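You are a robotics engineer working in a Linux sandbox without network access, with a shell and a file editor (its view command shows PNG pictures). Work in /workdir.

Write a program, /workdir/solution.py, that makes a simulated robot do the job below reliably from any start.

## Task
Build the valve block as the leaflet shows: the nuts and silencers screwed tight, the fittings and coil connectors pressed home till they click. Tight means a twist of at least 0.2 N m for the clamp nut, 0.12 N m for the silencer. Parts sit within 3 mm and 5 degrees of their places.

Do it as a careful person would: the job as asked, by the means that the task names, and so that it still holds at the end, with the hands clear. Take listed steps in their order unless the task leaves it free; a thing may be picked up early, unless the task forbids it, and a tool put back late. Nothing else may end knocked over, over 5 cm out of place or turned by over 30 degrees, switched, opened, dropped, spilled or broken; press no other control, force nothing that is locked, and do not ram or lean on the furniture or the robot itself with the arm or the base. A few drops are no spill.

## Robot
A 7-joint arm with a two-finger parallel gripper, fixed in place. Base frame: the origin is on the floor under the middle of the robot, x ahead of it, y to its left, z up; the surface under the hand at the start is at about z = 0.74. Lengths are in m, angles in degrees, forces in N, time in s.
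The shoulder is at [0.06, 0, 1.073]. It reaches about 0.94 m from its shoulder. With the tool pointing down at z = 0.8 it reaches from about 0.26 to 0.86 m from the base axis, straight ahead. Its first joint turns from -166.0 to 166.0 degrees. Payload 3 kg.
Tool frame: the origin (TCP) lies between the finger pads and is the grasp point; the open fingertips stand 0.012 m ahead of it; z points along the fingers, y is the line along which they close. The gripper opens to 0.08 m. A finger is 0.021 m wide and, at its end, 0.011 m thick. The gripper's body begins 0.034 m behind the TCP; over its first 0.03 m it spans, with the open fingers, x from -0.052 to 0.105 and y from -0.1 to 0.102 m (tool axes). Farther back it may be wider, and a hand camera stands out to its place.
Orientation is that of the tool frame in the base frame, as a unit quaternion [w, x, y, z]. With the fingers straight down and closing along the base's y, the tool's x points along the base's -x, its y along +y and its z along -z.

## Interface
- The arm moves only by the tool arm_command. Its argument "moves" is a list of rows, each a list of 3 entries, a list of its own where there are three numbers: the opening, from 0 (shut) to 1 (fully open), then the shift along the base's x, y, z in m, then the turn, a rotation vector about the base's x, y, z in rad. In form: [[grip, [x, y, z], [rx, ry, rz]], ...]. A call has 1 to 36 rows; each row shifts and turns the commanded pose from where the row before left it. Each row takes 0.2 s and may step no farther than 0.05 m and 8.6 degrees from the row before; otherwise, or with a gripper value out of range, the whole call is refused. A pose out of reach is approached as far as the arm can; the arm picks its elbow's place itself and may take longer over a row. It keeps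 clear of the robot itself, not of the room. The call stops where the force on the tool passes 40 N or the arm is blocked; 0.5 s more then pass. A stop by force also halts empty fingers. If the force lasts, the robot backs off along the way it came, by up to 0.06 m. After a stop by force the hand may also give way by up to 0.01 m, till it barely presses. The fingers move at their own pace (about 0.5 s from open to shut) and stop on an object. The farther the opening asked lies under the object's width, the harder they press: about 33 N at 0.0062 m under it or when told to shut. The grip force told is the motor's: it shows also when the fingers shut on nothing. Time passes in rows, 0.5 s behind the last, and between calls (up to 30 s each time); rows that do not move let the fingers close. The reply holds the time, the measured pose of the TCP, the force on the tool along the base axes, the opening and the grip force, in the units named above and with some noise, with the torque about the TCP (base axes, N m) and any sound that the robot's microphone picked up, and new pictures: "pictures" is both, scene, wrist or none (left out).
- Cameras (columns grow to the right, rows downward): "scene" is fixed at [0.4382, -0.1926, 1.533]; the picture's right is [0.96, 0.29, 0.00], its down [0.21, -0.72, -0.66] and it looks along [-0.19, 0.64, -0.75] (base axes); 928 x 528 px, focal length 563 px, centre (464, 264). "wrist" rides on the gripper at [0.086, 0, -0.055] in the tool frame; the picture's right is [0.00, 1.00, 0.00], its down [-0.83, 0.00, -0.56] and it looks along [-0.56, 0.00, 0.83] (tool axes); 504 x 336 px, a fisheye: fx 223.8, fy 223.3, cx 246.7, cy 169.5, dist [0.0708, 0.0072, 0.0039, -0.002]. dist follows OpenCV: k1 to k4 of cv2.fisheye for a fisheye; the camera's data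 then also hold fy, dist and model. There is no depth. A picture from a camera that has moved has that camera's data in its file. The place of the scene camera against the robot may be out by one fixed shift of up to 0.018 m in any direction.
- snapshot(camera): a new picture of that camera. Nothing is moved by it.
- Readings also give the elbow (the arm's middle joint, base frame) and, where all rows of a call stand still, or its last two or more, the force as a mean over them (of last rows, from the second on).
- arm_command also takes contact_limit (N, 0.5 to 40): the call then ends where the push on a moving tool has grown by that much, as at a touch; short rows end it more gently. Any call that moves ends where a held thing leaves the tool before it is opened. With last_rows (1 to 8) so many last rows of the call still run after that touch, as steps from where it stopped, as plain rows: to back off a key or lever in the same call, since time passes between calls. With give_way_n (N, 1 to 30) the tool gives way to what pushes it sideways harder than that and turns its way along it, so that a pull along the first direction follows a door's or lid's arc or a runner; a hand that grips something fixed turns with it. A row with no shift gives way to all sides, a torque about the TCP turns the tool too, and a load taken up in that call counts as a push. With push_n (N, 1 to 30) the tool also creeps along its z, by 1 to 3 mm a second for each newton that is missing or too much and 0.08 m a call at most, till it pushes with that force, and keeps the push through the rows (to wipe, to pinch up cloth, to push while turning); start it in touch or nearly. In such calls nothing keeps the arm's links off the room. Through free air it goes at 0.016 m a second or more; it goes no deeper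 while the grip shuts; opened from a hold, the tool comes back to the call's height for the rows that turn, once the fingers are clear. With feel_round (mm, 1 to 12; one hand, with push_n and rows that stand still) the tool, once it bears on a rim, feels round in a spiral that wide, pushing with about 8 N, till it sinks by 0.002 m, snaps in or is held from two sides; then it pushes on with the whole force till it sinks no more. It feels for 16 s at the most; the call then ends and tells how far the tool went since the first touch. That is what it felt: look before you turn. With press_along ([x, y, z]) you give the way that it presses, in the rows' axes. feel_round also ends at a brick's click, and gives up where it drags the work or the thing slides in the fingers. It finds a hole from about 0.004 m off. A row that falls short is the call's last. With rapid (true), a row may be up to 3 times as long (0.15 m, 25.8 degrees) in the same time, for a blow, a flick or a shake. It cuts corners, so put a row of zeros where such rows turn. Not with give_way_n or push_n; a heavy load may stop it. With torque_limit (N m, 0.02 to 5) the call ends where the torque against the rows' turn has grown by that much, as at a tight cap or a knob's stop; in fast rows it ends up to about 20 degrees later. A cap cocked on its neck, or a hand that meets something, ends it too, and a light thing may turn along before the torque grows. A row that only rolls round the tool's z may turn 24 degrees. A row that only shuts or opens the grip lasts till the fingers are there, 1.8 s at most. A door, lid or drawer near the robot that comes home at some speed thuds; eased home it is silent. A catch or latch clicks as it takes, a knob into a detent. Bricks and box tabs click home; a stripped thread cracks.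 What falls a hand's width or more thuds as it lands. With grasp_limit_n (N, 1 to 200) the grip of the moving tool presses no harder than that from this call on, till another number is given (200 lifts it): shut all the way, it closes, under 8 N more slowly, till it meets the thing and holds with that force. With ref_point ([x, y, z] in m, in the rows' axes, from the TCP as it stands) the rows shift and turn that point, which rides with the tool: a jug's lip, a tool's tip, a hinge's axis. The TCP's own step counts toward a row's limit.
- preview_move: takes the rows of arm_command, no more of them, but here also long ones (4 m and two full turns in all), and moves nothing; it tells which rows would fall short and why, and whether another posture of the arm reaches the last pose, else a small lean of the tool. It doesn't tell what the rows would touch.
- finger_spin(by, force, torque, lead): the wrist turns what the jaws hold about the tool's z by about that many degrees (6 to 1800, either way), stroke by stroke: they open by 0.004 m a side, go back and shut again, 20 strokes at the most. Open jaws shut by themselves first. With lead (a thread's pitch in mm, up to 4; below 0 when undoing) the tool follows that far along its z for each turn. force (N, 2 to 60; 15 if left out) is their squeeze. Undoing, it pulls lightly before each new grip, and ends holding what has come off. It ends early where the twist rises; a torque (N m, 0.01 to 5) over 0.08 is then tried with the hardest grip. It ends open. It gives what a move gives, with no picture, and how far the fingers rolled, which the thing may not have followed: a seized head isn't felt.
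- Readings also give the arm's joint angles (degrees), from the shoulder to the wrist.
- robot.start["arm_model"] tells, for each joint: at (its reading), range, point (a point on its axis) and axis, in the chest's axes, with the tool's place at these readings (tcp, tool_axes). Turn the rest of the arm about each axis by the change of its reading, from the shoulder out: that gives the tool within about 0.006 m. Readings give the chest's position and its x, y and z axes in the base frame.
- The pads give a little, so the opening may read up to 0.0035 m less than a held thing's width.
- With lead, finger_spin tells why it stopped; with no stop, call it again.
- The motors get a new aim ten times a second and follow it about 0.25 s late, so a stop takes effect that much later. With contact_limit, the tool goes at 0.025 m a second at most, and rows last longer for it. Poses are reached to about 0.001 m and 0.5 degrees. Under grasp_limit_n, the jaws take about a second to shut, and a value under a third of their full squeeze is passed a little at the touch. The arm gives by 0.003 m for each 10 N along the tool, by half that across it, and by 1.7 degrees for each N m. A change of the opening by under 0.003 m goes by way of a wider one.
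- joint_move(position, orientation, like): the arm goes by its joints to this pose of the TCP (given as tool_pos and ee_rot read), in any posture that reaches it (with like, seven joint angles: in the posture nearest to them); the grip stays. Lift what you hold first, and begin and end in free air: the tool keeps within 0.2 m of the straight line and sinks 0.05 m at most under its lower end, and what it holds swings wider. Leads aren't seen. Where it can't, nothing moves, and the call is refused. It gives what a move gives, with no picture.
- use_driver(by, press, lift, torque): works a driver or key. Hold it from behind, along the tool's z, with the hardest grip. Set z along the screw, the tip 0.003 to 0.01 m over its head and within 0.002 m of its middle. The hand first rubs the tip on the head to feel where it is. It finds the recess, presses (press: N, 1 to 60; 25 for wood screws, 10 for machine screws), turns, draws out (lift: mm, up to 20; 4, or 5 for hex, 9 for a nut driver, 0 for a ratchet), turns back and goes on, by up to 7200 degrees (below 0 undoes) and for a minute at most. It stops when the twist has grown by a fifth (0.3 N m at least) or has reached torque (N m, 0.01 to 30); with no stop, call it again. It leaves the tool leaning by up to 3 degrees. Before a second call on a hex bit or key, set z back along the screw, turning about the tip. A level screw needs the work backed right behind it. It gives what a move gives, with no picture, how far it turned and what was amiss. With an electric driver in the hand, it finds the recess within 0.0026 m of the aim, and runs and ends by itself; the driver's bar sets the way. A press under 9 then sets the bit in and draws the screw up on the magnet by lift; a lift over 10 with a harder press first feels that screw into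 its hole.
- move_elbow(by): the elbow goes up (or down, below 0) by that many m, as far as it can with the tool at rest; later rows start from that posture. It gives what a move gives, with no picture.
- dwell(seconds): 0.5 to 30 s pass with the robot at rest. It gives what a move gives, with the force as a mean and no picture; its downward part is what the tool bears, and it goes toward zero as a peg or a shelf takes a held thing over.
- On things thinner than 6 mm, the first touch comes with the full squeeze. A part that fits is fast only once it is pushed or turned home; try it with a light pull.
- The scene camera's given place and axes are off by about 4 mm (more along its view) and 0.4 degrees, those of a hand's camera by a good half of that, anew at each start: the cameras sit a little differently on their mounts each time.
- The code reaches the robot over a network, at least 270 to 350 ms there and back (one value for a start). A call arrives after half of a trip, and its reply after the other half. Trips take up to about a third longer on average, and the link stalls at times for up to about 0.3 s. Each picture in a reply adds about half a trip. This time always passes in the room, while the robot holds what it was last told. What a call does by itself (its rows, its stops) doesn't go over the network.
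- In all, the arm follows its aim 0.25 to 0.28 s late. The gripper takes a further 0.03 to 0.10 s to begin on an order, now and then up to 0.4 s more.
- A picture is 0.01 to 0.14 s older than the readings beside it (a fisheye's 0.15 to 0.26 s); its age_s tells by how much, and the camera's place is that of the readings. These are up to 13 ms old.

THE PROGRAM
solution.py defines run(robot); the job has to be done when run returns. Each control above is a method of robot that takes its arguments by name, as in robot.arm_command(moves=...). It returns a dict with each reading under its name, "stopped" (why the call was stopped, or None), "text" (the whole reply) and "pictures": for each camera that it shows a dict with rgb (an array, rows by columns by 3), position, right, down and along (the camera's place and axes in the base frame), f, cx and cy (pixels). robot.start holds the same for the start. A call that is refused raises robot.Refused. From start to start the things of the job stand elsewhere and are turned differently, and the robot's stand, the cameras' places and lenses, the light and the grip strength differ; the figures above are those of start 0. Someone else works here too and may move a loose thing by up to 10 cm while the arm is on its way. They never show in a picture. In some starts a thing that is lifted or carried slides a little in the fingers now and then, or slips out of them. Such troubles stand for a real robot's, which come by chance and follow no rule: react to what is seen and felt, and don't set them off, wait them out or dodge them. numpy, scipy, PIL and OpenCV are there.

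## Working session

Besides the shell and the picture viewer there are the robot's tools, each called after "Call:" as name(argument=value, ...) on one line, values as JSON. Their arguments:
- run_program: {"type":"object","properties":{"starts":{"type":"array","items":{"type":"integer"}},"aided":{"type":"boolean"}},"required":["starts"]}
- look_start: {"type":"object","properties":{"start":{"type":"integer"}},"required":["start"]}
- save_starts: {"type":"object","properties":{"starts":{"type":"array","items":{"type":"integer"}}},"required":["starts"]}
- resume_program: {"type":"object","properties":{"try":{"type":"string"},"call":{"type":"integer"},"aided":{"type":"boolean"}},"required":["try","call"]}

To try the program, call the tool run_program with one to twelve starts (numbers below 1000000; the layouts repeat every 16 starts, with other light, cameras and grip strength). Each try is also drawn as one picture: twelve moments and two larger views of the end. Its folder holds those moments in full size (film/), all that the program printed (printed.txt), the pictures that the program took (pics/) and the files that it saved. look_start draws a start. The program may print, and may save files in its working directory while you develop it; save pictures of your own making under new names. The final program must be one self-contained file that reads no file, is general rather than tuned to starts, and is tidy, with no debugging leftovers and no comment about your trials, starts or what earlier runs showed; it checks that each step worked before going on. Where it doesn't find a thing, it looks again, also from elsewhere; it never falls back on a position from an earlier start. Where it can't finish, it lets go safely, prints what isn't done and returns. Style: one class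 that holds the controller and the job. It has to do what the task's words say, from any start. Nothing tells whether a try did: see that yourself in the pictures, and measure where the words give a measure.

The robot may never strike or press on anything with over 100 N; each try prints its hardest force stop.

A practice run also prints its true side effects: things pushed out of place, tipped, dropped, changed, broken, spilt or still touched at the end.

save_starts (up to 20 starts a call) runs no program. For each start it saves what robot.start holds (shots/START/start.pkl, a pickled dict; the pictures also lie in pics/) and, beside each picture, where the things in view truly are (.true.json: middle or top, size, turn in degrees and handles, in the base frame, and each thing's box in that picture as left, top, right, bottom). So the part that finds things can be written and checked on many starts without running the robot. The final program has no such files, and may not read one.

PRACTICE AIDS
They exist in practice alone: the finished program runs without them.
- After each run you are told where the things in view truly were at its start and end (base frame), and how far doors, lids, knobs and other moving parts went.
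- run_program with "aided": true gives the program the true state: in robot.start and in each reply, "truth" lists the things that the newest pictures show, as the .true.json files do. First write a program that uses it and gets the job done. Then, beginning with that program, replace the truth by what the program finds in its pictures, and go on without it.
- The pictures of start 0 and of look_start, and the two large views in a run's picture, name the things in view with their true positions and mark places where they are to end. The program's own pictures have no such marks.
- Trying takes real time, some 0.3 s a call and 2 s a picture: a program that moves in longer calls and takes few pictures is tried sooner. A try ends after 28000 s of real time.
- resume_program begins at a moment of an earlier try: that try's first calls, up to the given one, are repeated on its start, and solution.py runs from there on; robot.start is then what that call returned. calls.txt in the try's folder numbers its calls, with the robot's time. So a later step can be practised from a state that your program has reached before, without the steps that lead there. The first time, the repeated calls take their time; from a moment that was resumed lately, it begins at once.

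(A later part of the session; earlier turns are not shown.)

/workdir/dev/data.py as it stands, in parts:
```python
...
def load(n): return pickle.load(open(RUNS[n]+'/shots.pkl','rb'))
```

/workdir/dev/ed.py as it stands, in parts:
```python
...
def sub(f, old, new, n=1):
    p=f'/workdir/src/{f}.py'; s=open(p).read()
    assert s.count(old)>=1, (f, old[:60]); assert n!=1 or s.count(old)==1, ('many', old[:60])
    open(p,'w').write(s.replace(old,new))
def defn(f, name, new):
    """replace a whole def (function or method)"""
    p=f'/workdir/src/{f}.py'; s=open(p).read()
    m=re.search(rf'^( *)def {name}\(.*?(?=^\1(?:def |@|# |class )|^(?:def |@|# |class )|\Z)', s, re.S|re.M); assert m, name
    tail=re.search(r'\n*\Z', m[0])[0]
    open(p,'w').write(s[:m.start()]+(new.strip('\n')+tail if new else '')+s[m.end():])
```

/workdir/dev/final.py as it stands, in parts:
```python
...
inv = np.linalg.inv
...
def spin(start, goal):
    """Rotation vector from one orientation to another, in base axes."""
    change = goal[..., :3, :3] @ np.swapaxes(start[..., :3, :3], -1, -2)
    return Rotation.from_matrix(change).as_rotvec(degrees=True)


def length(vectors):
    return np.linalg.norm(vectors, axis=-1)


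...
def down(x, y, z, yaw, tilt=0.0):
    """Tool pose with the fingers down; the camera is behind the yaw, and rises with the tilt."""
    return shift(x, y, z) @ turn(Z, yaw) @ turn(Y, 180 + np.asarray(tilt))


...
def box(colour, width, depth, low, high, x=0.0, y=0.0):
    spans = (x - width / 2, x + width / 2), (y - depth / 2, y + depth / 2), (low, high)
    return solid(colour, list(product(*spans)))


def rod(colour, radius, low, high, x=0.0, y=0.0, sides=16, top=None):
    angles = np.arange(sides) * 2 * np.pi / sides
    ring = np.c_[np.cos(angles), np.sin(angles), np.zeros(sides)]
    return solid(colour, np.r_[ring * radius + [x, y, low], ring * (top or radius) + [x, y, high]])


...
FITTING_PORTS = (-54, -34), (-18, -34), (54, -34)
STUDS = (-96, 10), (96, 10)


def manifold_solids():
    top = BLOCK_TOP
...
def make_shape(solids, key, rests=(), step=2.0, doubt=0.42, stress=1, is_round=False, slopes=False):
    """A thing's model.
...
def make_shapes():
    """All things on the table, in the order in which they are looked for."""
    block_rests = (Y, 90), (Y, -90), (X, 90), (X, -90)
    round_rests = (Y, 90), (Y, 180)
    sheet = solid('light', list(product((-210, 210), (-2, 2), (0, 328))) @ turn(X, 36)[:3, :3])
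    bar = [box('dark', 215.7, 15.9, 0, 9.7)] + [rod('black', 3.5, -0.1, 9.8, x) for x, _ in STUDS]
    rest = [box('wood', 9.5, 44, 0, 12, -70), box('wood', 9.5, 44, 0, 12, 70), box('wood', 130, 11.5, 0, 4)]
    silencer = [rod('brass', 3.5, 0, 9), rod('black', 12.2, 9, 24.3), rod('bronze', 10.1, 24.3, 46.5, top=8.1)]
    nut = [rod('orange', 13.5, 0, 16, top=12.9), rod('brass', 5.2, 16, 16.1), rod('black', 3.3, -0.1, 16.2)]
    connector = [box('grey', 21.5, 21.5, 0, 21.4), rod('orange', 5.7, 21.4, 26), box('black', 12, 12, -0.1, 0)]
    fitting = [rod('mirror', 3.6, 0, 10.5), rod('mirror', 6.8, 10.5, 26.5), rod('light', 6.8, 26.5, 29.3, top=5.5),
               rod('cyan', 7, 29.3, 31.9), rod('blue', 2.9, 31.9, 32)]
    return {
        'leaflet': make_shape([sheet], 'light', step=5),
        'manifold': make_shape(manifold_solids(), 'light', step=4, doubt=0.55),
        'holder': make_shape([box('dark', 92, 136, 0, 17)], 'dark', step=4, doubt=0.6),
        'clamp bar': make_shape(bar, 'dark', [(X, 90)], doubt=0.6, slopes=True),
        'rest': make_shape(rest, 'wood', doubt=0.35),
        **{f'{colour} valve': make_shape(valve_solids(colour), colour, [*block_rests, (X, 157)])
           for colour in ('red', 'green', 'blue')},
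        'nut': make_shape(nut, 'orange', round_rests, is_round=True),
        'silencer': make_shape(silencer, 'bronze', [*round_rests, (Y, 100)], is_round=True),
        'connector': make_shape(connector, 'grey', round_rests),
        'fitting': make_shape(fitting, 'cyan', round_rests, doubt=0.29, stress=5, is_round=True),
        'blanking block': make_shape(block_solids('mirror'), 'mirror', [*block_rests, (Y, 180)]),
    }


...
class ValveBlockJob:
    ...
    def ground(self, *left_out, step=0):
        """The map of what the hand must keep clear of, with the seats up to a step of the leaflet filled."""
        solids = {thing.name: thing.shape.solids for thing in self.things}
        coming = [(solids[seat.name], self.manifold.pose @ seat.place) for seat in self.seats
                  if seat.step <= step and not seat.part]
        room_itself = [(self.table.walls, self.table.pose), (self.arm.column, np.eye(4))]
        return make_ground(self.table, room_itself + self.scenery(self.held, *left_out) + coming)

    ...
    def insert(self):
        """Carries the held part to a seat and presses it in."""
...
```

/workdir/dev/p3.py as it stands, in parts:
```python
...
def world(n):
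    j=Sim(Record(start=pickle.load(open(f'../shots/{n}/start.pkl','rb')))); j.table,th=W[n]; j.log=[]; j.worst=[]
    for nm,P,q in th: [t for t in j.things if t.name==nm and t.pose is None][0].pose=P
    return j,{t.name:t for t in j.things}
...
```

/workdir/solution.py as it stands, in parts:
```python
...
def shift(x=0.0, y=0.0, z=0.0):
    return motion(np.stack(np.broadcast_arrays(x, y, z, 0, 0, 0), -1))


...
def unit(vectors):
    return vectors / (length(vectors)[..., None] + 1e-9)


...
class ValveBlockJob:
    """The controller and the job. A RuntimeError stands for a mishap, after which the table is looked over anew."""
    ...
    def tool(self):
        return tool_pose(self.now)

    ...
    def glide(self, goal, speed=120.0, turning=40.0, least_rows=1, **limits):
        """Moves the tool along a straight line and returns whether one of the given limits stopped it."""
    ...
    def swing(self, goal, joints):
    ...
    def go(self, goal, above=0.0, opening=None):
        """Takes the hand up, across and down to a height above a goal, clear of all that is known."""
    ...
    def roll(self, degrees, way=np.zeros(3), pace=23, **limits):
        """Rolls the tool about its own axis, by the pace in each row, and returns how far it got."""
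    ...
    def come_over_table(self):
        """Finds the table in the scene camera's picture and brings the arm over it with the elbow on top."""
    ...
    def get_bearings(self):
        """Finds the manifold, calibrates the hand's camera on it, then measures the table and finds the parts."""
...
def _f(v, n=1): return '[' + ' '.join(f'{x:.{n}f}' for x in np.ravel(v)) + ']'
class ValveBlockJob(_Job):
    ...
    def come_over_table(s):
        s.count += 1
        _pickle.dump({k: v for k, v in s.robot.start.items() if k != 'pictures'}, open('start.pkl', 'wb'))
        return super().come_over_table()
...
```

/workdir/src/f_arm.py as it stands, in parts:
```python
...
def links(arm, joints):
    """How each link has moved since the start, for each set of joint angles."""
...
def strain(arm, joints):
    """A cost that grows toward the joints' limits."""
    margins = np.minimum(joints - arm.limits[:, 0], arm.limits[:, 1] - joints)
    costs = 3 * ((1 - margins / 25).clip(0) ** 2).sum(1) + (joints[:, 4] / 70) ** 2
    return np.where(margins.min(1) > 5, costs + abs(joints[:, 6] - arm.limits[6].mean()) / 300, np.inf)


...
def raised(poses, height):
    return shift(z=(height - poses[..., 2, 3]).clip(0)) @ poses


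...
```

```bash
cd /workdir; cat src/c_vision0.py src/d_vision1.py src/e_vision2.py
```

```text
# Cameras

def project(view, points):
    """Pixels, as column + 1j * row, of points given in the camera's frame."""
    right, below, ahead = np.moveaxis(points, -1, 0)
    if view.lens is None:
        scale = 1 / np.maximum(ahead, 1)
    else:
        radius = np.sqrt(right * right + below * below) + 1e-6
        angle = np.minimum(np.arctan2(radius, ahead), 1.6)
        scale = angle * np.polyval(view.lens, angle * angle) / radius
    return right * scale * view.focal[0] + view.centre[0] + 1j * (below * scale * view.focal[1] + view.centre[1])


@lru_cache
def pixel_rays(size, focal, centre, lens):
    """Direction of every pixel in the camera's frame."""
    flat = (np.stack(np.indices(size)[::-1], -1) - centre) / focal
    radius = length(flat) + 1e-9
    angle = np.arctan(radius) if lens is None else radius
    for _ in range(0 if lens is None else 8):
        angle = radius / np.polyval(lens, angle ** 2)
    return np.dstack([flat * (np.sin(angle) / radius)[..., None], np.cos(angle)]).astype(np.float32)


def make_view(picture, mount=np.eye(4)):
    """A picture with its camera, whose given place is corrected by the mount."""
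    axes = np.transpose([picture['right'], picture['down'], picture['along']])
    given = shift(*np.multiply(picture['position'], 1000) - TABLE_HEIGHT * Z)
    given[:3, :3] = Rotation.from_matrix(axes).as_matrix()
    lens = (*picture['dist'][::-1], 1.0) if 'dist' in picture else None
    focal, centre = (picture['f'], picture.get('fy', picture['f'])), (picture['cx'] - 0.5, picture['cy'] - 0.5)
    image = cv2.GaussianBlur(picture['rgb'].astype(np.float32), (0, 0), 0.6)
    rays = pixel_rays(image.shape[:2], focal, centre, lens)
    rim = cv2.dilate(np.uint8((picture['rgb'].max(2) < 3) & (rays[..., 2] < 0.6)), np.ones((9, 9))) > 0
    rim[:3] = rim[-3:] = rim[:, :3] = rim[:, -3:] = True
    return Record(image=image, given=given, pose=given @ mount, rays=rays, rim=rim, masks=[],
                  lens=lens and np.float32(lens), focal=focal, centre=centre)


def pixel_index(view, pixels):
    """Flat index of the nearest pixels; outside the picture, that of its rim."""
    height, width = view.image.shape[:2]
    rows, columns = (pixels.imag + 0.5).astype(np.int32), (pixels.real + 0.5).astype(np.int32)
    return rows.clip(0, height - 1) * width + columns.clip(0, width - 1)


def paint(view, solids, pose):
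    """Adds solids to what the view is expected to show."""
    local = inv(view.pose) @ pose
    eye, axes = inv(local)[:3, 3].astype(np.float32), local[:3, :3].astype(np.float32)
    for body in solids:
        along = np.linspace(body.edges[:, 0], body.edges[:, 1], 7).reshape(-1, 3)
        points = apply(local, along)
        if points[:, 2].max() > 0:
            pixels = project(view, points)
            window = tuple(slice(max(int(line.min()) - 3, 0), max(int(line.max()) + 4, 0))
                           for line in (pixels.imag, pixels.real))
            depth = entry(body, eye, view.rays[window] @ axes)
            nearer = depth < view.depth[window]
            view.depth[window][nearer] = depth[nearer]
            view.expected[window][nearer] = SHADE[body.colour]


def expect(view, scenery):
    """Works out the depth and colour of each pixel from the view's masks and some pairs of solids and pose."""
    view.depth = np.where(view.rim, 0, 1e4).astype(np.float32)
    view.expected = np.full(view.rim.shape, SHADE['unknown'], np.uint8)
    for solids, pose in view.masks + scenery:
        paint(view, solids, pose)


# Finding things

def find_edges(view, pixels, normals, span):
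    """Offset along each normal to the clearest edge nearby, and how clear that is."""
    offsets = np.arange(-span - 1, span + 1.01, 0.25)
    path = pixels[:, None] + offsets * normals[:, None]
    profile = cv2.remap(view.image, np.float32(path.real), np.float32(path.imag), cv2.INTER_CUBIC)
    slope, offsets = length(profile[:, 4:] - profile[:, :-4]), offsets[3:-3]
    before, here, after = slope[:, :-2], slope[:, 1:-1], slope[:, 2:]
    peaks = np.sqrt(here) * (here >= before) * (here > after) * np.exp(-0.5 * (offsets / span) ** 2)
    best = np.arange(len(pixels)), peaks.argmax(1)
    fine = 0.125 * (before - after)[best] / np.minimum((before + after - 2 * here)[best], -1e-6)
    return offsets[best[1]] + fine.clip(-0.25, 0.25), (here[best] / 12).clip(0, 1) * (peaks[best] > 1)


def align(shape, pose, views, spread, axes=np.eye(4), spans=(3, 2, 1.5, 1.5), mount=(1e-3,) * 6):
    """Fits a shape's edges to those in the views.

    The spread tells how far the pose may shift and turn along the given axes, the mount the same
    for the camera on the hand. Returns the pose, the camera's correction and the share that fits.
    """
    pivot = axes.copy()
    pivot[:3, 3] = apply(pose, shape.middle)
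    stiffness = np.diag((0.7 / np.maximum(np.r_[spread, mount], 1e-3)) ** 2)
    state, share = np.zeros(12), 0.0
    for span in spans:
        states = state + np.r_[np.zeros((1, 12)), 0.02 * np.eye(12)]
        poses = pivot @ motion(states[:, :6]) @ inv(pivot) @ pose
        slopes, misses, weights = [np.zeros((0, 12))], [[]], [[]]
        for view in views:
            local = inv(view.pose @ motion(states[:, 6:])) @ poses
            points = apply(local[0], shape.edges.points)
            shown = length(points) < view.depth.ravel()[pixel_index(view, project(view, points))] - 0.5
            shown &= edges_in_sight(shape.solids, shape.edges, inv(local[0])[:3, 3])
            if shown.any():
                pixels = project(view, apply(local, shape.edges.points[shown]))
                ahead = project(view, apply(local[0], (shape.edges.points + shape.edges.ways)[shown]))
                normals = 1j * np.exp(1j * np.angle(ahead - pixels[0]))
                offsets, clearness = find_edges(view, pixels[0], normals, span)
                slopes.append(((pixels[1:] - pixels[0]) / normals).real.T / 0.02)
                misses.append(offsets)
                weights.append([clearness * shape.edges.size[shown], shape.edges.size[shown]])
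        if len(slopes) == 1:
            break
        slopes, misses = np.concatenate(slopes), np.concatenate(misses)
        weights, sizes = np.concatenate(weights[1:], 1)
        step = np.zeros(12)
        for _ in range(8):
            trust = weights / (1 + ((misses - slopes @ step) / (0.25 * span)) ** 2) / 2
            step = np.linalg.solve(slopes.T @ (slopes * trust[:, None]) + stiffness,
                                   slopes.T @ (trust * misses) - stiffness @ state)
        state = state + step
        share = weights[abs(misses - slopes @ step) < 0.6].sum() / sizes.sum()
    return pivot @ motion(state[:6]) @ inv(pivot) @ pose, motion(state[6:]), share


def tones(image):
    logs = np.log(image)
    return np.stack([logs[..., 0] - logs[..., 1], logs[..., 2] - logs[..., 1], logs.mean(-1)], -1)


def pale_blue(view):
    """Pixels that are pale blue beside the greys of the room."""
    red, blue, bright = np.moveaxis(tones(cv2.GaussianBlur(view.image, (0, 0), 1.5) + 10), -1, 0)
    pale = (blue - red < 0.7) & (bright > np.percentile(bright, 90) - 1.1)
    return (pale & (abs(red - np.percentile(red[pale], 75) + 0.17) < 0.08)
            & (abs(blue - np.percentile(blue[pale], 25) - 0.2) < 0.13))


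def table_plane(view):
    """Where each pixel's ray meets the height of the table top; far away for rays that do not."""
    rays, eye = view.rays @ view.pose[:3, :3].T, view.pose[:3, 3]
    return (eye - rays * (eye[2] / np.minimum(rays[..., 2:], -0.01)))[..., :2]


def find_table(views, masks, shoulder):
    """The table top and the walls at it, given its pixels. Its frame stands on the edge nearest the robot."""
    flats, points = [table_plane(view) for view in views], []
    for flat, mask in zip(flats, masks):
        mask = cv2.morphologyEx(np.uint8(mask & (length(flat) < 1500)), cv2.MORPH_OPEN, np.ones((5, 5)))
        count, labels, patches, _ = cv2.connectedComponentsWithStats(cv2.dilate(mask, np.ones((15, 15))))
        if count > 1:
            points.append(flat[(labels == 1 + patches[1:, cv2.CC_STAT_AREA].argmax()) & (mask > 0)])
    if not points:
        raise RuntimeError('the table is not in sight')
    points = np.concatenate(points)
    middle, _, angle = cv2.minAreaRect(np.float32(points))
    frame = max(turn(Z, angle + np.arange(0, 360, 90)), key=lambda axes: axes[:2, 1] @ (middle - shoulder[:2]))
    low, high = np.percentile(points @ frame[:2, :2], (0.02, 99.98), axis=0)
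    pose, (width, depth) = frame @ shift((low[0] + high[0]) / 2, low[1]), high - low

    red, blue, _ = np.concatenate([tones(view.image + 10).reshape(-1, 3) for view in views]).T
    across, along = ((np.concatenate(flats).reshape(-1, 2) - pose[:2, 3]) @ pose[:2, :2]).T
    walls = [box('unknown', width + 400, 200, 0, 900, y=depth + OVERHANG + 100)]
    for side in -1, 1:
        strip = (abs(side * across - width / 2 - 100) < 70) & (abs(along - depth / 2) < depth / 2)
        if (blue - red > 0.8)[strip].sum() > 0.15 * strip.sum():
            walls.append(box('unknown', 200, 3 * depth, 0, 900, side * (width / 2 + OVERHANG + 100)))
    return Record(pose=pose, width=width, depth=depth, walls=walls,
                  solids=[box('table', width, depth, -20, -3, y=depth / 2)])


def read_colours(view, table):
    """Rates each pixel for each colour, given pixels most of which show the table."""
    pixels = view.image[table if table.sum() > 500 else ~view.rim]
    redness = tones(pixels + 10)[:, 0]
    reference = np.median(pixels[abs(redness - np.percentile(redness, 30)) < 0.04], 0)
    relative = view.image / reference + 0.08
    seen = tones(relative).reshape(-1, 3).T.copy()
    view.fit = np.zeros((len(COLOURS), seen.shape[1]), np.float16)
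    for index, clusters in enumerate(COLOURS.values()):
        for middle, spread in np.float32(clusters):
            distance = (((seen - middle[:, None]) / spread[:, None]) ** 2).sum(0)
            view.fit[index] = np.maximum(view.fit[index], 1 / (1 + (distance / 5) ** 2))
    surroundings = tones(cv2.medianBlur(np.uint8(view.image), 45) / reference + 0.08).reshape(-1, 3).T
    distance = (((seen - surroundings) / [[0.08], [0.1], [0.4]]) ** 2).sum(0)
    view.fit[SHADE['unknown']] = 0.7 / (1 + (distance / 5) ** 2)
    across, along = (cv2.Sobel(np.log(relative), -1, *order, scale=1 / 8) for order in ((1, 0), (0, 1)))
    xx, yy, xy = (cv2.GaussianBlur((one * other).sum(-1), (0, 0), 0.7).ravel()
                  for one, other in ((across, across), (along, along), (across, along)))
    view.grain = ((yy - xx - 2j * xy) / (xx + yy + 0.03 ** 2)).astype(np.complex64)


def score(shape, poses, views, fine=True):
    """Rates poses by colours and edges: how much they explain, what share of the most, and that most."""
    total, possible = np.zeros((2, len(poses)))
    for view in views:
        local = (inv(view.pose) @ poses).astype(np.float32)
        middle = apply(local, shape.middle)
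        rows = np.flatnonzero(middle[:, 2] + shape.radius > 0.4 * length(middle))
        if not len(rows):
            continue
        local, middle = local[rows, :3], middle[rows]
        towards = -(middle[:, None] @ local[..., :3])[:, 0]
        sight = (towards @ SIGHTS.T).argmax(1)
        points, colours, worth = (probe(shape, shape.middle + towards, 300) if fine
                                  else (column[sight] for column in shape.probes))
        points, count = local[..., :3] @ points + local[..., 3:], colours.shape[1]
        pixels = project(view, points.swapaxes(1, 2)).reshape(-1, 3, count)
        index = pixel_index(view, pixels[:, :2])
        distance = np.sqrt((points[..., :2 * count] ** 2).sum(1)).reshape(-1, 2, count)
        weights = (distance < view.depth.take(index) - 0.5) / count
        weights *= (worth * (200 / length(middle)).clip(max=1.5)[:, None])[..., None]
        spots, ways = index[:, 0], pixels[:, 2] - pixels[:, 1]
        gains = view.fit[colours, spots] - view.fit[view.expected.take(spots), spots]
        agreement = (view.grain.take(index[:, 1]) * ways.conj() / (ways + 1e-6)).real
        total[rows] += (weights[:, 0] * gains + weights[:, 1] * agreement).sum(1)
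        possible[rows] += weights.sum((1, 2))
    quality = total / (possible + 100)
    return Record(merit=total * abs(quality), quality=quality, seen=possible / shape.probes[2].sum(1).mean())


def guesses(shape, views, table, count, chance):
    """Resting poses that put the shape's key colour on pixels which show it and are not yet explained."""
    keyed = shape.faces.points[shape.faces.colour == shape.key]
    air = box('unknown', table.width, table.depth, 0, 45, y=table.depth / 2)
    found = [np.zeros((0, 4, 4))]
    for view in views:
        gain = view.fit[shape.key] - np.take_along_axis(view.fit, view.expected.reshape(1, -1), 0)[0]
        pixels, eye = np.flatnonzero(gain > 0.4), view.pose[:3, 3]
        rays = view.rays.reshape(-1, 3)[pixels] @ view.pose[:3, :3].T
        floors = (eye[2] + rays[:, 2] * view.depth.ravel()[pixels]).clip(0)
        over_table = entry(air, apply(inv(table.pose), eye), rays @ table.pose[:3, :3]) < np.inf
        usable = np.flatnonzero(over_table & (rays[:, 2] < -0.3) & (floors < BLOCK_TOP + 1))
        if len(usable):
            number = count // len(views)
            picked = chance.choice(usable, number)
            poses = turn(Z, chance.uniform(0, 360, number)) @ chance.choice(shape.rests, number)
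            poses[:, 2, 3] += floors[picked] * (chance.random(number) < 0.5)
            points = (poses @ shift(*chance.choice(keyed, number).T))[:, :3, 3]
            poses[:, :3, 3] += eye + rays[picked] * ((points[:, 2] - eye[2]) / rays[picked, 2])[:, None] - points
            found.append(poses)
    return np.concatenate(found)


def level_axes(poses):
    """Level frames headed along the first axis of each pose that lies flat."""
    flat = np.where(abs(poses[..., 2:3, 0]) < 0.7, poses[..., :2, 0], poses[..., :2, 2])
    return turn(Z, np.degrees(np.arctan2(flat[..., 1], flat[..., 0])))


def evolve(shape, poses, views, spread, chance, axes=None, rounds=5, keep=3, brood=30):
    """Improves poses by random steps that shrink; returns the best distinct ones, best first."""
    merits = score(shape, poses, views, fine=False).merit
    for age in range(rounds + 1):
        order = np.argsort(-merits)
        marks = apply(poses[order], shape.marks)
        alive, free = [], np.ones(len(order), bool)
        while free.any() and len(alive) < max(keep * 0.75 ** age, min(keep, 5)):
            alive.append(free.argmax())
            free &= length(marks - marks[alive[-1]]).max(1) > min(0.6 * shape.radius, 15) * 0.85 ** age
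        poses, merits = poses[order[alive]], merits[order[alive]]
        if age < rounds:
            parents = np.repeat(poses, brood, 0)
            pivots = level_axes(parents) if axes is None else np.tile(axes, (len(parents), 1, 1))
            pivots[:, :3, 3] = apply(parents, shape.middle)
            steps = chance.laplace(size=(len(parents), 6)) * (chance.random((len(parents), 6)) < 0.65)
            young = pivots @ motion(steps * spread * 0.72 ** age) @ inv(pivots) @ parents
            poses = np.concatenate([poses, young])
            merits = np.concatenate([merits, score(shape, young, views, fine=False).merit])
    return poses


def slides(shape, reach):
    """Spread for a thing that lies flat; the clamp bar may also slope along its length."""
    swing = np.degrees(reach / shape.radius)
    return np.array([2 * reach, reach, reach, 0, swing, swing] if shape.slopes else [reach, reach, 0, 0, 0, swing])


def settle(shape, poses, views, spread, chance, axes=None, **effort):
    """The best pose near the given ones, fitted to the edges, with its rating."""
    poses = evolve(shape, poses, views, spread, chance, axes, **effort)[:2]
    spans = (2, 1.5) if shape.radius < 60 else (6, 3, 2, 1.5)
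    poses = np.array([align(shape, pose, views, spread, level_axes(pose) if axes is None else axes, spans)[0]
                      for pose in poses])
    rating = score(shape, poses, views)
    best = rating.merit.argmax()
    return Record(pose=poses[best], **{name: values[best] for name, values in vars(rating).items()})


def untwisted(shape, pose, like):
    """A round thing's pose, turned about its own axis to agree with another."""
    change = inv(like) @ pose
    twist = np.degrees(np.arctan2(change[1, 0] - change[0, 1], change[0, 0] + change[1, 1]))
    return pose @ turn(Z, -twist) if shape.is_round else pose


def stands(pose):
    """Whether a part is upright on the table."""
    return pose[2, 2] > 0.9999 and abs(pose[2, 3]) < 0.5


def identify(shape, near, views, chance):
    """Decides how a thing lies at a place: in one of its resting poses, or else propped up on something."""
    middle, floor = apply(near, shape.middle), max(apply(near, shape.corners)[:, 2].min(), 0)
    headings = shift(middle[0], middle[1]) @ level_axes(near) @ turn(Z, np.arange(0, 360, 180 if shape.slopes else 30))
    found = [settle(shape, shift(z=height) @ headings @ rest, views, slides(shape, 3 + shape.radius / 50), chance, keep=5)
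             for rest in shape.rests for height in ({0, floor} if floor > 3 else {0})]
    found[0].merit *= 1.04
    best = max(found, key=lambda match: match.merit)
    if len(shape.rests) > 1:
        spread = np.r_[2, 2, 3, np.degrees([3 / shape.radius] * 3)]
        propped = settle(shape, np.array([match.pose for match in found]), views, spread, chance, brood=60)
        if propped.merit > 1.12 * best.merit and apply(propped.pose, shape.corners)[:, 2].min() > -2.5:
            return propped
    return best


def clear_of(scenery, shape, poses):
    """Those of the poses that do not put the shape's middle in or against a known thing."""
    for solids, pose in scenery:
        middles = apply(inv(pose), apply(poses, shape.middle))
        gaps = [(middles @ body.planes[:, :3].T + body.planes[:, 3]).max(1) for body in solids]
        poses = poses[np.min(gaps, 0) > 3.5]
    return poses


def search(shape, views, table, scenery, chance):
    """The likeliest places of a thing among what the views show and the scenery does not explain."""
    poses, matches = clear_of(scenery, shape, guesses(shape, views, table, 2500, chance)), []
    if len(poses):
        poses = evolve(shape, poses, views, slides(shape, 1.5 + shape.radius / 12), chance, None, 7, 50, 10)
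    while len(poses := clear_of(scenery, shape, poses)) and len(matches) < 3:
        best = poses[score(shape, poses, views).merit.argmax()]
        matches.append(identify(shape, best, views, chance))
        if matches[-1].quality > shape.doubt + 0.1:
            break
        scenery = scenery + [(shape.solids, best)]
    return matches
```

```bash
cd /workdir/dev; cat build.sh; echo ---; cat tail.py; echo ---; cat p1.py; echo ---; cat p2.py; echo ---; cat p3.py; echo ---; cat v3.py; echo ---; cat view.py; echo ---; cat ed.py; cat short.sh
```

```text
cd /workdir; cat src/[a-h]_*.py > dev/final.py
if [ "$1" = final ]; then cp dev/final.py solution.py; else cat dev/final.py dev/tail.py $1 > solution.py; fi
---


# ---- development logging (not part of the final program) ----
import pickle as _pickle, time as _time, traceback as _traceback, sys as _sys
_Job = ValveBlockJob; _T0 = _time.time()
def _f(v, n=1): return '[' + ' '.join(f'{x:.{n}f}' for x in np.ravel(v)) + ']'
class ValveBlockJob(_Job):
    depth, count = 0, 0
    def say(s, *a):
        if not hasattr(s, 'out'): s.out = open('log.txt', 'a')
        print(' ' * s.depth + ' '.join(map(str, a)), file=s.out, flush=True)
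    def rel(s, P):
        M = s.manifold.pose if s.manifold.pose is not None else np.eye(4)
        P = inv(M) @ P
        return _f(P[:3, 3]) + f' lean {np.degrees(np.arccos(np.clip(abs(P[2,2]),0,1))):.0f}{"v" if P[2,2] < 0 else "^"} yaw {np.degrees(np.arctan2(P[1,1], P[0,1])) - 90:.1f}'
    def call(s, control, **a):
        if s.now['t'] > 2300 or _time.time() - _T0 > 75 * 60: raise KeyError('watchdog')
        try: return super().call(control, **a)
        finally:
            s.count += 1; n = s.now
            m = a.get('moves'); mv = f'{len(m)}x {_f(np.sum([r[1] for r in m], 0) * 1000)} r{np.degrees(length(np.sum([r[2] for r in m], 0))):.0f} g{m[0][0] * 80:.0f}' if m else ''
            lim = ' '.join(f'{k[:5]}={v}' for k, v in a.items() if k not in ('moves', 'position', 'orientation', 'like', 'press_along'))
            extra = ' | '.join(l[:150] for l in n['text'].split('\n') if not l.startswith(('t:', 'tool_pos', 'force', 'torque', 'width', 'grasp_f', 'chest', 'elbow', 'pictures', 'joints allow', 'stops so', 'joint angles', 'ee_rot', 'stopped')))
            s.say(f'#{s.count} {n["t"]:.0f}s {control[:5]} {mv} {lim} -> {s.rel(s.tool)} F{_f(n["force"])} Tz{n["torque"][2]:.2f} w{n["width"] * 1000:.1f} g{n["grasp_force"]:.0f}', 'STOP ' + str(n['stopped'])[:45] if n['stopped'] else '', extra.replace("the force on the tool changed by as much as was asked; the commanded pose now lies on the row's line, as far along as the tool got", 'TOUCH'))
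    def state(s):
        return dict(count=s.count, mount=s.mount, tool=s.tool, aim=s.aim, width=s.now['width'], q=s.now['joint angles'], step=s.step,
                    table=s.table and vars(s.table), held=s.held and [t is s.held for t in s.things].index(True), grasp=s.grasp,
                    things=[(t.name, t.pose, t.seat and [k is t.seat for k in s.seats].index(True)) for t in s.things], done=[k.done for k in s.seats])
    def look(s):
        s.count += 1; view = super().look(); view.count = s.count
        with open('looks.pkl', 'ab') as f: _pickle.dump(s.state(), f)
        s.say(f'#{s.count} look'); return view
    def come_over_table(s):
        s.count += 1
        _pickle.dump({k: v for k, v in s.robot.start.items() if k != 'pictures'}, open('start.pkl', 'wb'))
        return super().come_over_table()
def _describe(s, x):
    if isinstance(x, Record) and hasattr(x, 'shape'): return x.name + (' ' + s.rel(x.pose) if x.pose is not None else '')
    if isinstance(x, Record) and hasattr(x, 'cost'):
        return f'plan {x.part.name} cost {x.cost:.1f} seats {x.seats}' + (f' w{x.width:.0f}/{x.opening:.0f} at {s.rel(x.start @ x.grasp)}' if x.cost < np.inf else '')
    if isinstance(x, Record) and hasattr(x, 'place'): return f'seat {x.name} {x.place[0, 3]:.0f}'
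    if isinstance(x, (bool, np.bool_, float, str)): return f'{x:.3f}' if isinstance(x, float) else str(x)
    return ''
def _wrap(name):
    def method(s, *a, **k):
        s.say(f'>{name}', *(_describe(s, x) for x in a)); s.depth += 1; t0 = _time.process_time(); r = None
        try:
            r = getattr(_Job, name)(s, *a, **k); return r
        except RuntimeError as e:
            if not hasattr(e, 'told'): e.told = True; s.say('MISHAP', e)
            raise
        finally:
            s.depth -= 1
            if name == 'survey':
                for t in s.things: s.say('   ', _describe(s, t), '' if t.pose is None else _f(apply(t.pose, t.shape.middle) + 740 * Z, 0))
            if name in ('refit_held', 'pick') and s.held: s.say('  grasp', _f(inv(s.grasp)[:3, 3]), _f(inv(s.grasp)[:3, 2], 3))
            if name in _TOLD or r is not None: s.say(f'<{name}', _describe(s, r), *(_describe(s, x) for x in a[:1] if name in _TOLD), f'cpu {_time.process_time() - t0:.1f}')
    setattr(ValveBlockJob, name, method)
_TOLD = ('inspect', 'refit', 'survey', 'get_bearings', 'move')
for _n in 'get_bearings survey inspect refit refit_manifold refit_held plan choose pick park holds_fast press_home insert check_seated screw unscrew leave_in vacate move let_go topple check_block'.split():
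    if hasattr(_Job, _n): _wrap(_n)
_settle = settle
def settle(shape, poses, views, *a, **k):
    m = _settle(shape, poses, views, *a, **k)
    who = _sys._getframe(1)
    while who.f_code.co_name.startswith('<'): who = who.f_back
    if who.f_code.co_name != 'identify': _job.say(f'  settle q{m.quality:.2f} seen{m.seen:.2f} moved {_f(m.pose[:3, 3] - poses[0][:3, 3])} {_f(spin(poses[0], m.pose))}')
    return m
_identify = identify
def identify(shape, near, views, chance):
    m = _identify(shape, near, views, chance); _job.say(f'  identify q{m.quality:.2f} seen{m.seen:.2f}', _job.rel(m.pose)); return m
def run(robot):
    global _job
    _job = ValveBlockJob(robot)
    try: _job.finish()
    except Exception: _job.say(_traceback.format_exc()); print(_traceback.format_exc()[-600:])
    print('twists', [round(k.twist, 2) for k in _job.seats if k.twist], f'real {_time.time() - _T0:.0f}')
    print(f't {_job.now["t"]:.0f} calls {_job.count} cpu {_time.process_time():.0f}')
---
import sys,pickle,time; sys.path.insert(0,'/workdir/dev')
from final import *
import final
W={**pickle.load(open('x0.pkl','rb')),**pickle.load(open('x1.pkl','rb'))}
SH=make_shapes(); final.make_shapes=lambda:SH
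class Sim(ValveBlockJob):
    def where(s,P): return (inv(s.manifold.pose)@P)[:3,3].round().astype(int).tolist()
    def glide(s,goal,*a,**k): s.aim=goal; s.now=dict(s.now,**{'joint angles':solve(s.arm,goal[None],s.joints)[0][0]}); return False
    def swing(s,goal,j): s.aim=goal; s.now=dict(s.now,**{'joint angles':j}); s.log.append(f'^{goal[2,3]:.0f}')
    tool=property(lambda s:s.aim if hasattr(s,'aim') else tool_pose(s.now))
    def look(s): return None
    def refit(s,*a): return True
    def refit_held(s,v,**k): pass
    def refit_manifold(s,v): pass
    def check_seated(s,*a): pass
    def inspect(s,part,tool,opening): s.go(tool, max(100 - tool[2, 3], 60), opening)
    def grip(s,o): s.opening=o; s.now=dict(s.now,width=(o or s.width)/1000)
    def press_home(s,t): s.log.append(f'put l{np.degrees(np.arccos(-t[2,2].clip(-1,1))):.0f} r{room(s.ground(),t[None],releasing_hand(s.width))[0]}'); return True
    def pick(s,p):
        t=p.start@p.grasp; s.log.append(f'\n  {p.part.name} {s.where(p.start)} c{p.cost:.1f} w{p.width:.0f}+{p.opening-p.width:.0f} l{np.degrees(np.arccos(-t[2,2].clip(-1,1))):.0f} r{room(s.ground(p.part),t[None],hand_points(round(p.width),round(p.opening)))[0]}'+('' if p.seats else ' PARK')+f' q{postures(s.arm,s.ground(),t[None])[0][0][2:6].round()}'); s.worst.append((round(p.cost),p.part.name,'' if p.seats else 'PARK')); super().pick(p)
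    def park(s): part=s.held; super().park(); s.log.append(f'parked {s.where(part.pose)} {part.pose[2,2]:.1f}')
    def screw(s,seat):
        st,span=s.screwing_arc(seat,seat.part.kind.widths[0]); s.go(st,30); s.glide(st@turn(Z,span*0)); s.log.append(f'span {span}'); seat.done=True
for n in eval(sys.argv[1]):
    j=Sim(Record(start=pickle.load(open(f'../shots/{n}/start.pkl','rb')))); j.table,th=W[n]; j.log=[]; j.worst=[]; t0=time.time()
    for nm,P,q in th:
        t=[t for t in j.things if t.name==nm and t.pose is None][0]
        if P[2,2]<-.9 and nm=='fitting': P=shift(*P[:2,3])
        if nm=='clamp bar' and P[2,2]<.5: P=shift(*P[:2,3],0)@level_axes(P)
        t.pose=P
    g=j.table.pose@down(0,115,215,90); j.swing(g,postures(j.arm,j.ground(),g[None])[0][0])
    try:
        for k in range(60):
            if all(s.done for s in j.seats): break
            j.advance()
    except RuntimeError as e: j.log.append(f'FAIL {e}'); j.worst.append((99,str(e)))
    print(n,f'{time.time()-t0:.0f}s',*(j.log if len(sys.argv)>2 else [[w for w in j.worst if w[0]>7],'maxz',max(int(x[1:]) for x in j.log[2:] if x[0]=='^')]),flush=True)
---
import sys; n=int(sys.argv[1]); name=sys.argv[2]; sys.argv=['','[]']
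from p1 import *
j=Sim(Record(start=pickle.load(open(f'../shots/{n}/start.pkl','rb')))); j.table,th=W[n]
for nm,P,q in th: [t for t in j.things if t.name==nm and t.pose is None][0].pose=P
print('shoulder',j.where(shift(*j.arm.pivots[0])))
for part in [t for t in j.things if t.name==name]:
    g=j.ground(part); k=part.kind; c=plan_move(j.arm,g,part,part.pose).cost
    print(name,j.where(part.pose),'tilt',part.pose[2,2].round(2),'cost',c)
    if c<12: continue
    print('  near',[(t.name,j.where(t.pose)) for t in j.things if length(t.pose[:3,3]-part.pose[:3,3])<170 and t is not part])
    for label,g in (('all',g),('fixed only',j.ground(*j.loose_parts()))):
        rows=[]
        for i in np.flatnonzero(k.costs<5):
            T=part.pose@k.twins@k.grasps[i]; T=T[T[:,2,2]<-.45]
            if len(T): rows+=[(i,t,r) for t,r in zip(T,room(g,T,hand_points(round(k.widths[i]),round(k.openings[i])))) if r]
        print(' ',label,len(rows),'with room; plan',plan_move(j.arm,g,part,part.pose).cost)
        if rows:
            T=np.array([r[1] for r in rows]); q,st=postures(j.arm,g,T)
            for a in np.argsort([k.costs[r[0]]+ROOM_COSTS[r[2]]+min(s,50) for r,s in zip(rows,st)])[:3]:
                i,t,r=rows[a]; print('    w',k.widths[i],k.costs[i],'lean',np.degrees(np.arccos(-t[2,2])).round(),'room',r,q[a].round(),st[a].round(1),'wrist dist',length(t[:3,3]-200*t[:3,2]-j.arm.pivots[0]).round(),fits_in_hand(part,i))
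---
import sys; sys.argv=['','[]']
from p1 import *
def world(n):
    j=Sim(Record(start=pickle.load(open(f'../shots/{n}/start.pkl','rb')))); j.table,th=W[n]; j.log=[]; j.worst=[]
    for nm,P,q in th: [t for t in j.things if t.name==nm and t.pose is None][0].pose=P
    return j,{t.name:t for t in j.things}
if __name__=='__main__':
    j,T=world(6); print('6 rest in bar frame',(inv(T['clamp bar'].pose)@T['rest'].pose)[:2].round(2))
    j,T=world(8); b=T['blanking block']; print('8 blank in table frame',(inv(j.table.pose)@b.pose)[:2].round(2),j.table.width,'leaflet',(inv(j.table.pose)@T['leaflet'].pose)[:2].round(2), 'shoulder',apply(inv(j.table.pose),j.arm.pivots[0]).round())
    g=j.ground(b); hp=hand_points(22,38)
    for skew in -30,-15,0,15,30:
      for flip in 0,180:
        tools=b.pose@down(0,0,16,90+flip+skew,np.arange(-60,61,10))@shift(0,0,-7)
        q,c=postures(j.arm,g,tools)
        print(skew,flip,' '.join(f'{r}/{d:.0f}/{x:.0f}' for r,d,x in zip(room(g,tools,hp),length(tools[:,:3,3]-200*tools[:,:3,2]-j.arm.pivots[0]),c)))
    j,T=world(9); g=j.ground()
    for z in 53,85:
        tools=j.manifold.pose@down(121.3,-29.4,z,np.arange(0,360,30)); q,c=postures(j.arm,g,tools); print(np.c_[q,c].round())
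---
from view import *
from data import load
import time
CAL=pickle.load(open('calib.pkl','rb')); OLD={**pickle.load(open('w0.pkl','rb')),**pickle.load(open('w1.pkl','rb'))}
def low(T): T=T.copy(); T[2,3]-=740; return T
def offline(n):
    j=ValveBlockJob(Record(start=pickle.load(open(f'../shots/{n}/start.pkl','rb')))); S=load(n); M,j.mount=CAL[n]; j.table=OLD[n][0]; V=[]
    for s in S:
        if s['tag'][0]=='A' and not (n==1 and s['tag']=='A1'):
            v=make_view(s,j.mount); v.masks=[(hand_solids(round(s['width']*1000))[:5],low(s['tool']))]; j.expect([v]); read_colours(v,v.expected==0); V.append(v)
    j.manifold.pose=M; j.expect(V); j.find(j.leaflet,V)
    return j,V
if __name__=='__main__':
  W={}
  for n in range(16)[int(sys.argv[1])::2]:
    j,V=offline(n); t0=time.time(); again=[]; j.overview=lambda s:again.append(1) or []
    j.survey(V); W[n]=j.table,[(t.name,t.pose,1) for t in j.things if t.pose is not None]
    old=[(a,P) for a,P,q in OLD[n][1]]; out=[]
    for t in j.things:
        if t.pose is None: out.append(f'MISSING {t.name}'); continue
        d=min([length(apply(P,t.shape.middle)-apply(t.pose,t.shape.middle)) for a,P in old if a==t.name],default=0)
        if d>3 or t.pose[2,2]<.999: out.append(f'{t.name} d{d:.0f} {(inv(j.manifold.pose)@t.pose)[:3,3].round().astype(int)} t{np.degrees(np.arccos(t.pose[2,2].clip(-1,1))):.0f}')
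    print(n,f'{time.time()-t0:.0f}s again {len(again)}',' | '.join(out),flush=True)
  pickle.dump(W,open(f'x{sys.argv[1]}.pkl','wb'))
---
import sys,pickle,json; sys.path.insert(0,'/workdir/dev')
from final import *
import final, os
_p='/tmp/shapes.pkl'
if os.path.exists(_p) and os.path.getmtime(_p)>os.path.getmtime('/workdir/src/b_models.py'): SH=pickle.load(open(_p,'rb'))
else: SH=make_shapes(); pickle.dump(SH,open(_p,'wb'))
final.make_shapes=lambda:SH
def looks(run):
    out={}
    with open(f'/workdir/runs/{run}/looks.pkl','rb') as f:
        while True:
            try: s=pickle.load(f); out[s['count']]=s
            except EOFError: return out
def picture(run,k):
    d=f'/workdir/runs/{run}/pics/'; f=sorted((x for x in os.listdir(d) if x.endswith('wrist.json')),key=lambda x:int(x.split('_')[0]))[k+1]
    p=json.load(open(d+f)); p['rgb']=cv2.imread(d+f[:-4]+'png')[...,::-1]; return p
class Replay(ValveBlockJob):
    def __init__(s,run):
        s.run,s.looks=run,looks(run)
        super().__init__(Record(start=pickle.load(open(f'/workdir/runs/{run}/start.pkl','rb')),snapshot=lambda camera:{'pictures':{'wrist':picture(run,list(s.looks).index(s.n))}}))
    tool=property(lambda s:s.st['tool'] if hasattr(s,'st') else tool_pose(s.now))
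    def at(s,n):
        s.n=n; st=s.st=s.looks[n]; s.mount,s.aim,s.step,s.grasp=st['mount'],st['aim'],st['step'],st['grasp']; s.table=Record(**st['table'])
        s.now=dict(s.now,width=st['width'],**{'joint angles':st['q']}); s.opening=s.width=1000*st['width']
        for k,d in zip(s.seats,st['done']): k.done,k.part=d,None
        for t,(name,P,k) in zip(s.things,st['things']):
            t.pose=P; t.seat=None if k is None else s.seats[k]
            if t.seat: t.seat.part=t
        s.held=None if st['held'] is None else s.things[st['held']]
        return s.look()
    def draw(s,view,things=None,scale=2):
        im=cv2.resize(np.uint8(view.image[...,::-1].clip(0,255)),None,fx=scale,fy=scale,interpolation=cv2.INTER_CUBIC); s.expect([view])
        for t in things or s.things:
            if t.pose is None: continue
            L=inv(view.pose)@t.pose; P=apply(L,t.shape.edges.points); px=project(view,P)
            ok=edges_in_sight(t.shape.solids,t.shape.edges,inv(L)[:3,3])&(length(P)<view.depth.ravel()[pixel_index(view,px)]+2)
            for p in px[ok]: cv2.circle(im,(int((p.real+.5)*scale),int((p.imag+.5)*scale)),0,(255,0,255),-1)
        cv2.putText(im,f'{s.run} #{s.n}',(60,20),0,.6,(0,255,255),2); return im
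def sheet(ims,cols,name='/workdir/pics/s.png'):
    ims=list(ims)
    while len(ims)%cols: ims.append(ims[0]*0)
    cv2.imwrite(name,np.vstack([np.hstack(ims[k:k+cols]) for k in range(0,len(ims),cols)]))
if __name__=='__main__':
    j=Replay(sys.argv[1]); ns=[int(a) for a in sys.argv[2:]]; sc=2 if len(ns)<2 else 1.5
    sheet([j.draw(j.at(max(k for k in j.looks if k<=n)),scale=sc) for n in ns],min(2,len(ns)))
---
import re
def sub(f, old, new, n=1):
    p=f'/workdir/src/{f}.py'; s=open(p).read()
    assert s.count(old)>=1, (f, old[:60]); assert n!=1 or s.count(old)==1, ('many', old[:60])
    open(p,'w').write(s.replace(old,new))
def defn(f, name, new):
    """replace a whole def (function or method)"""
    p=f'/workdir/src/{f}.py'; s=open(p).read()
    m=re.search(rf'^( *)def {name}\(.*?(?=^\1(?:def |@|# |class )|^(?:def |@|# |class )|\Z)', s, re.S|re.M); assert m, name
    tail=re.search(r'\n*\Z', m[0])[0]
    open(p,'w').write(s[:m.start()]+(new.strip('\n')+tail if new else '')+s[m.end():])
sed -E 's/ lean ([0-9]+)[v^] yaw/ l\1 y/g; s/stopped in row/row/; s/: the torque grew.*/ TQ/; s/: the force on the tool.*/ TOUCH/; s/ +mean force: / mF/; s/\[0.0 0.0 0.0\] //; s/0.13999999999999999/.14/; s/arm_c //' | cut -c1-${1:-170}
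```

```bash
cd /workdir/dev; cp -r ../src /tmp/src_020; export OMP_NUM_THREADS=1
python3 - <<'E'
from ed import *
sub('b_models',"STUDS = (-96, 10), (96, 10)\n","STUDS = (-96, 10), (96, 10)\nHOLDER_TOP = 17\nHOLDER_HOLES = (-26, -48), (-26, 0), (-26, 48), (26, -30), (26, 30)\n")
sub('b_models',"""    silencer = [rod('brass'""","""    holder = [box('dark', 92, 136, 0, HOLDER_TOP)]
    holder += [rod('black', 5.3, HOLDER_TOP, HOLDER_TOP + 0.05, *hole) for hole in HOLDER_HOLES]
    silencer = [rod('brass'""")
sub('b_models',"make_shape([box('dark', 92, 136, 0, 17)], 'dark', step=4, doubt=0.6)","make_shape(holder, 'dark', step=4, doubt=0.6)")
E
sh build.sh
python3 - <<'E'
import pickle,numpy as np,sys
sys.path.insert(0,'.')
from final import *
W={**pickle.load(open('x0.pkl','rb')),**pickle.load(open('x1.pkl','rb'))}
for n in range(16):
    th=W[n][1]; H=[P for a,P,q in th if a=='holder'][0]
    print(n,[(a[:3],(inv(H)@P)[:3,3].round().astype(int).tolist()) for a,P,q in th if a in('silencer','fitting') and length((inv(H)@P)[:2,3])<110])
import json
print([ (t.get('name'),t.get('middle'),t.get('size')) for t in (lambda d: d if isinstance(d,list) else d.get('things',d))(json.load(open(__import__('glob').glob('../shots/0/pics/*scene.true.json')[0])))][:30])
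E
```

```text
0 [('sil', [-21, 106, 0])]
1 [('sil', [-65, -25, 12]), ('fit', [-42, 97, 0])]
2 []
3 [('fit', [-29, 100, 0])]
4 [('sil', [18, -106, 0])]
5 [('sil', [-72, 31, 16])]
6 [('sil', [15, -107, 0]), ('sil', [-83, 18, 0])]
7 [('fit', [-52, 68, 6])]
8 [('fit', [73, -13, 0])]
9 []
10 [('fit', [-2, 97, 0]), ('fit', [-41, 97, 0])]
11 [('sil', [22, 91, 12]), ('fit', [-73, -53, 0])]
12 []
13 [('fit', [-52, 92, 0])]
14 [('sil', [-72, 27, 0])]
15 [('fit', [-72, -44, 0])]
[('solenoid valve', None, [0.022, 0.056, 0.047]), ('solenoid valve', None, [0.022, 0.056, 0.047]), ('blanking block', None, [0.022, 0.056, 0.026]), ('solenoid valve', None, [0.022, 0.056, 0.047]), ('clamp bar', None, [0.216, 0.016, 0.01]), ('clamp nut', None, [0.028, 0.028, 0.016]), ('clamp nut', None, [0.028, 0.028, 0.016]), ('silencer', None, [0.025, 0.025, 0.047]), ('silencer', None, [0.025, 0.025, 0.047]), ('push-in fitting', None, [0.014, 0.014, 0.032]), ('push-in fitting', None, [0.014, 0.014, 0.032]), ('push-in fitting', None, [0.014, 0.014, 0.032]), ('coil connector', None, [0.022, 0.022, 0.027]), ('coil connector', None, [0.022, 0.022, 0.027]), ('coil connector', None, [0.022, 0.022, 0.027]), ('valve manifold', None, [0.296, 0.114, 0.081])]
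```

```bash
cd /workdir/dev; export OMP_NUM_THREADS=1
python3 - <<'E'
from ed import *
defn('f_arm','solve','''
def solve(arm, tools, joints, kept=None):
    """Joint angles near the given ones that reach the tool poses; one joint may be kept as it is."""
    joints, free = joints + np.zeros((len(tools), 7)), [joint for joint in range(7) if joint != kept]
    for _ in range(12):
        moves = links(arm, joints)
        reached = moves[:, 6] @ arm.tool
        miss = np.c_[tools[:, :3, 3] - reached[:, :3, 3], 300 * np.radians(spin(reached, tools))]
        if abs(miss).max() < 0.3:
            break
        axes = np.einsum('njab,jb->nja', moves[..., :3, :3], arm.axes)
        pivots = np.einsum('njab,jb->nja', moves[..., :3, :3], arm.pivots) + moves[..., :3, 3]
        effects = np.concatenate([np.cross(axes, reached[:, None, :3, 3] - pivots), 300 * axes], 2)[:, free]
        damped = effects @ effects.swapaxes(1, 2) + 100 * np.eye(len(free))
        step = np.linalg.solve(damped, effects @ miss[..., None])[..., 0]
        joints[:, free] += np.degrees(step / np.maximum(1, abs(step).max(1, keepdims=True) / 0.5))
        joints[:, :6] = joints[:, :6].clip(*arm.limits[:6].T)
    return joints, length(miss) < 1
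''')
E
sh build.sh; cat > /tmp/a.py <<'E'
import sys; sys.path.insert(0,'/workdir/dev')
from p3 import *
j,T=world(9); g=j.ground(); arm=j.arm
for port,z in ((121.3,-29.4),53),((121.3,-29.4),43),((96,10),85):
  tools=j.manifold.pose@down(*port,z,np.array([0.]))
  wrist = tools[:, :3, 3] - 200 * tools[:, :3, 2] - arm.pivots[0]; bearing = np.degrees(np.arctan2(wrist[:, 1], wrist[:, 0])); print(wrist.round(),bearing)
  for j5 in 0,30,45,60,75,90,110,-60:
    for j3 in 0,-np.sign(j5)*45,np.sign(j5)*45:
      guess=np.array([[bearing[0]-j3,25,j3,120,j5,45,0]])
      q,ok=solve(arm,tools,guess,4); q2,ok2=solve(arm,raised(tools,140),q)
      print(j5,j3,q[0].round(),ok[0],q2[0].round(),ok2[0], strain(arm,q).round(1))
  break
E
python3 /tmp/a.py
```

```text
[[251. 144. -80.]] [29.83163034]
0 0 [ 29.   5.   0. 174.   0.   2. 120.] True [ 29. -22.   1. 174.   1.  26. 119.] False [inf]
0 0 [ 29.   5.   0. 174.   0.   2. 120.] True [ 29. -22.   1. 174.   1.  26. 119.] False [inf]
0 0 [ 29.   5.   0. 174.   0.   2. 120.] True [ 29. -22.   1. 174.   1.  26. 119.] False [inf]
30 0 [ 53.   5. -14. 172.  30.   3.  99.] True [ 53. -24. -33. 174. -27.  28. 138.] False [inf]
30 -45 [ 55.   5. -16. 172.  30.   3.  99.] True [ 55. -24. -34. 174. -29.  29. 139.] False [inf]
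30 45 [ 49.   5. -10. 173.  30.   2.  99.] False [ 51. -23. -29. 174. -25.  28. 136.] False [inf]
45 0 [ 70.   7. -27. 171.  45.   4.  88.] True [ 56. -25. -36. 174. -30.  29. 140.] False [inf]
45 -45 [ 72.   7. -29. 171.  45.   5.  88.] True [ 57. -25. -38. 174. -32.  29. 141.] False [inf]
45 45 [-108.   -7.  151.  171.   45.    5.   88.] True [-123.   25.  143.  174.  -31.   29.  140.] False [inf]
60 0 [ 91.  10. -45. 169.  60.   8.  77.] True [ 61. -26. -42. 174. -35.  30. 143.] False [3.]
60 -45 [ 93.  10. -46. 169.  60.   9.  77.] True [ 62. -26. -44. 174. -37.  31. 144.] True [3.]
60 45 [-87. -10. 134. 169.  60.   9.  77.] True [-118.   26.  136.  174.  -37.   31.  144.] True [3.]
75 0 [114.  19. -63. 166.  75.  18.  67.] True [ 164.   35. -118.  172.   53.   39.   85.] True [3.]
75 -45 [114.  19. -64. 166.  75.  18.  67.] True [ 164.   35. -118.  172.   53.   39.   85.] True [3.]
75 45 [-66. -19. 117. 166.  75.  18.  67.] True [-16. -34.  62. 172.  53.  39.  85.] True [3.]
90 0 [131.  45. -75. 165.  90.  43.  63.] True [ 156.   45. -108.  171.   64.   48.   78.] True [3.3]
90 -45 [131.  45. -75. 165.  90.  43.  63.] True [ 156.   44. -108.  171.   64.   48.   78.] True [3.3]
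90 45 [-49.  99.  95. 157.  90. -33.  18.] False [-44.  28.  87. 149. 133. -33.  -7.] False [inf]
110 0 [-19.  31.  61. 153. 110. -29.  16.] True [-41.  22.  83. 148. 140. -33. -15.] False [inf]
110 -45 [148.  98. -71. 167. 110.  94.  70.] True [146.  99. -92. 168.  90.  99.  68.] True [inf]
110 45 [-19.  31.  61. 153. 110. -29.  16.] True [-41.  22.  83. 148. 140. -33. -15.] False [inf]
-60 0 [-33.  10.  47. 169. -60.   9. 162.] True [ -2. -26.  44. 174.  37.  31.  96.] True [inf]
-60 45 [-33.  10.  46. 169. -60.   9. 162.] True [ -2. -26.  44. 174.  37.  31.  96.] True [inf]
-60 -45 [-34.  10.  47. 169. -60.   9. 162.] False [ -2. -26.  43. 174.  36.  31.  96.] False [inf]
```

```bash
cd /workdir/dev; export OMP_NUM_THREADS=1
cat > probe2.py <<'E'


def run(robot):
    global _job
    j = _job = ValveBlockJob(robot)
    j.come_over_table(); j.get_bearings()
    def tell(tag, goal):
        print(tag, _f(j.joints, 0), 'err', _f(j.tool[:3, 3] - goal[:3, 3]), _f(spin(goal, j.tool)), str(j.now['stopped'])[:60], 't', round(j.now['t']))
    def line(goal, tag):
        try: j.glide(goal, 60)
        except RuntimeError as e: print('  !', str(e)[:100])
        tell(tag, goal)
    seat = j.manifold.pose @ shift(121.3, -29.4)
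    out = unit(np.r_[seat[:2, 3] - j.arm.pivots[0, :2], 0]); bearing = np.degrees(np.arctan2(out[1], out[0]))
    def rolls(tag):
        for a in 90, -180, 90:
            try: j.roll(a, pace=16)
            except RuntimeError as e: print('  !', str(e)[:100])
            tell(f'{tag} roll {a}', j.aim)
    over = lambda z, d=0, yaw=45: down(*(seat[:3, 3] + d * out + z * Z), bearing + yaw)
    j.opening = 36
    j.go(over(150, 100), 0); tell('a0', over(150, 100))
    line(over(100, 100), 'a1'); line(over(100, 50), 'a2'); line(over(100, 0), 'a3'); rolls('a'); line(over(140, 0), 'a4'); line(over(150, 100), 'a5')
    for name, guess in ('flip', [bearing - 10, 25, 20, 145, 150, -18, -150]), ('side', [bearing - 60, 30, 70, 160, -85, 30, 0]):
        try:
            j.go(over(200, 120), 0)
            q, ok = solve(j.arm, over(130)[None], np.array([guess]), 4); q[:, 6] = (q[:, 6] + 45 + 180) % 360 - 180 - 45
            yaw = 45 + (q[0, 6] + 45)
            q, ok = solve(j.arm, over(130, 0, yaw)[None], np.r_[q[0, :6], -45][None], 4); print(name, _f(q, 0), ok)
            j.swing(over(130, 0, yaw), q[0]); tell(name, over(130, 0, yaw))
            line(over(100, 0, yaw), name); rolls(name); line(over(140, 0, yaw), name)
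        except RuntimeError as e: print('  !', str(e)[:200])
E
sh build.sh dev/probe2.py; python3 -c "import ast;ast.parse(open('/workdir/solution.py').read())"
```

```text
(no output)
```

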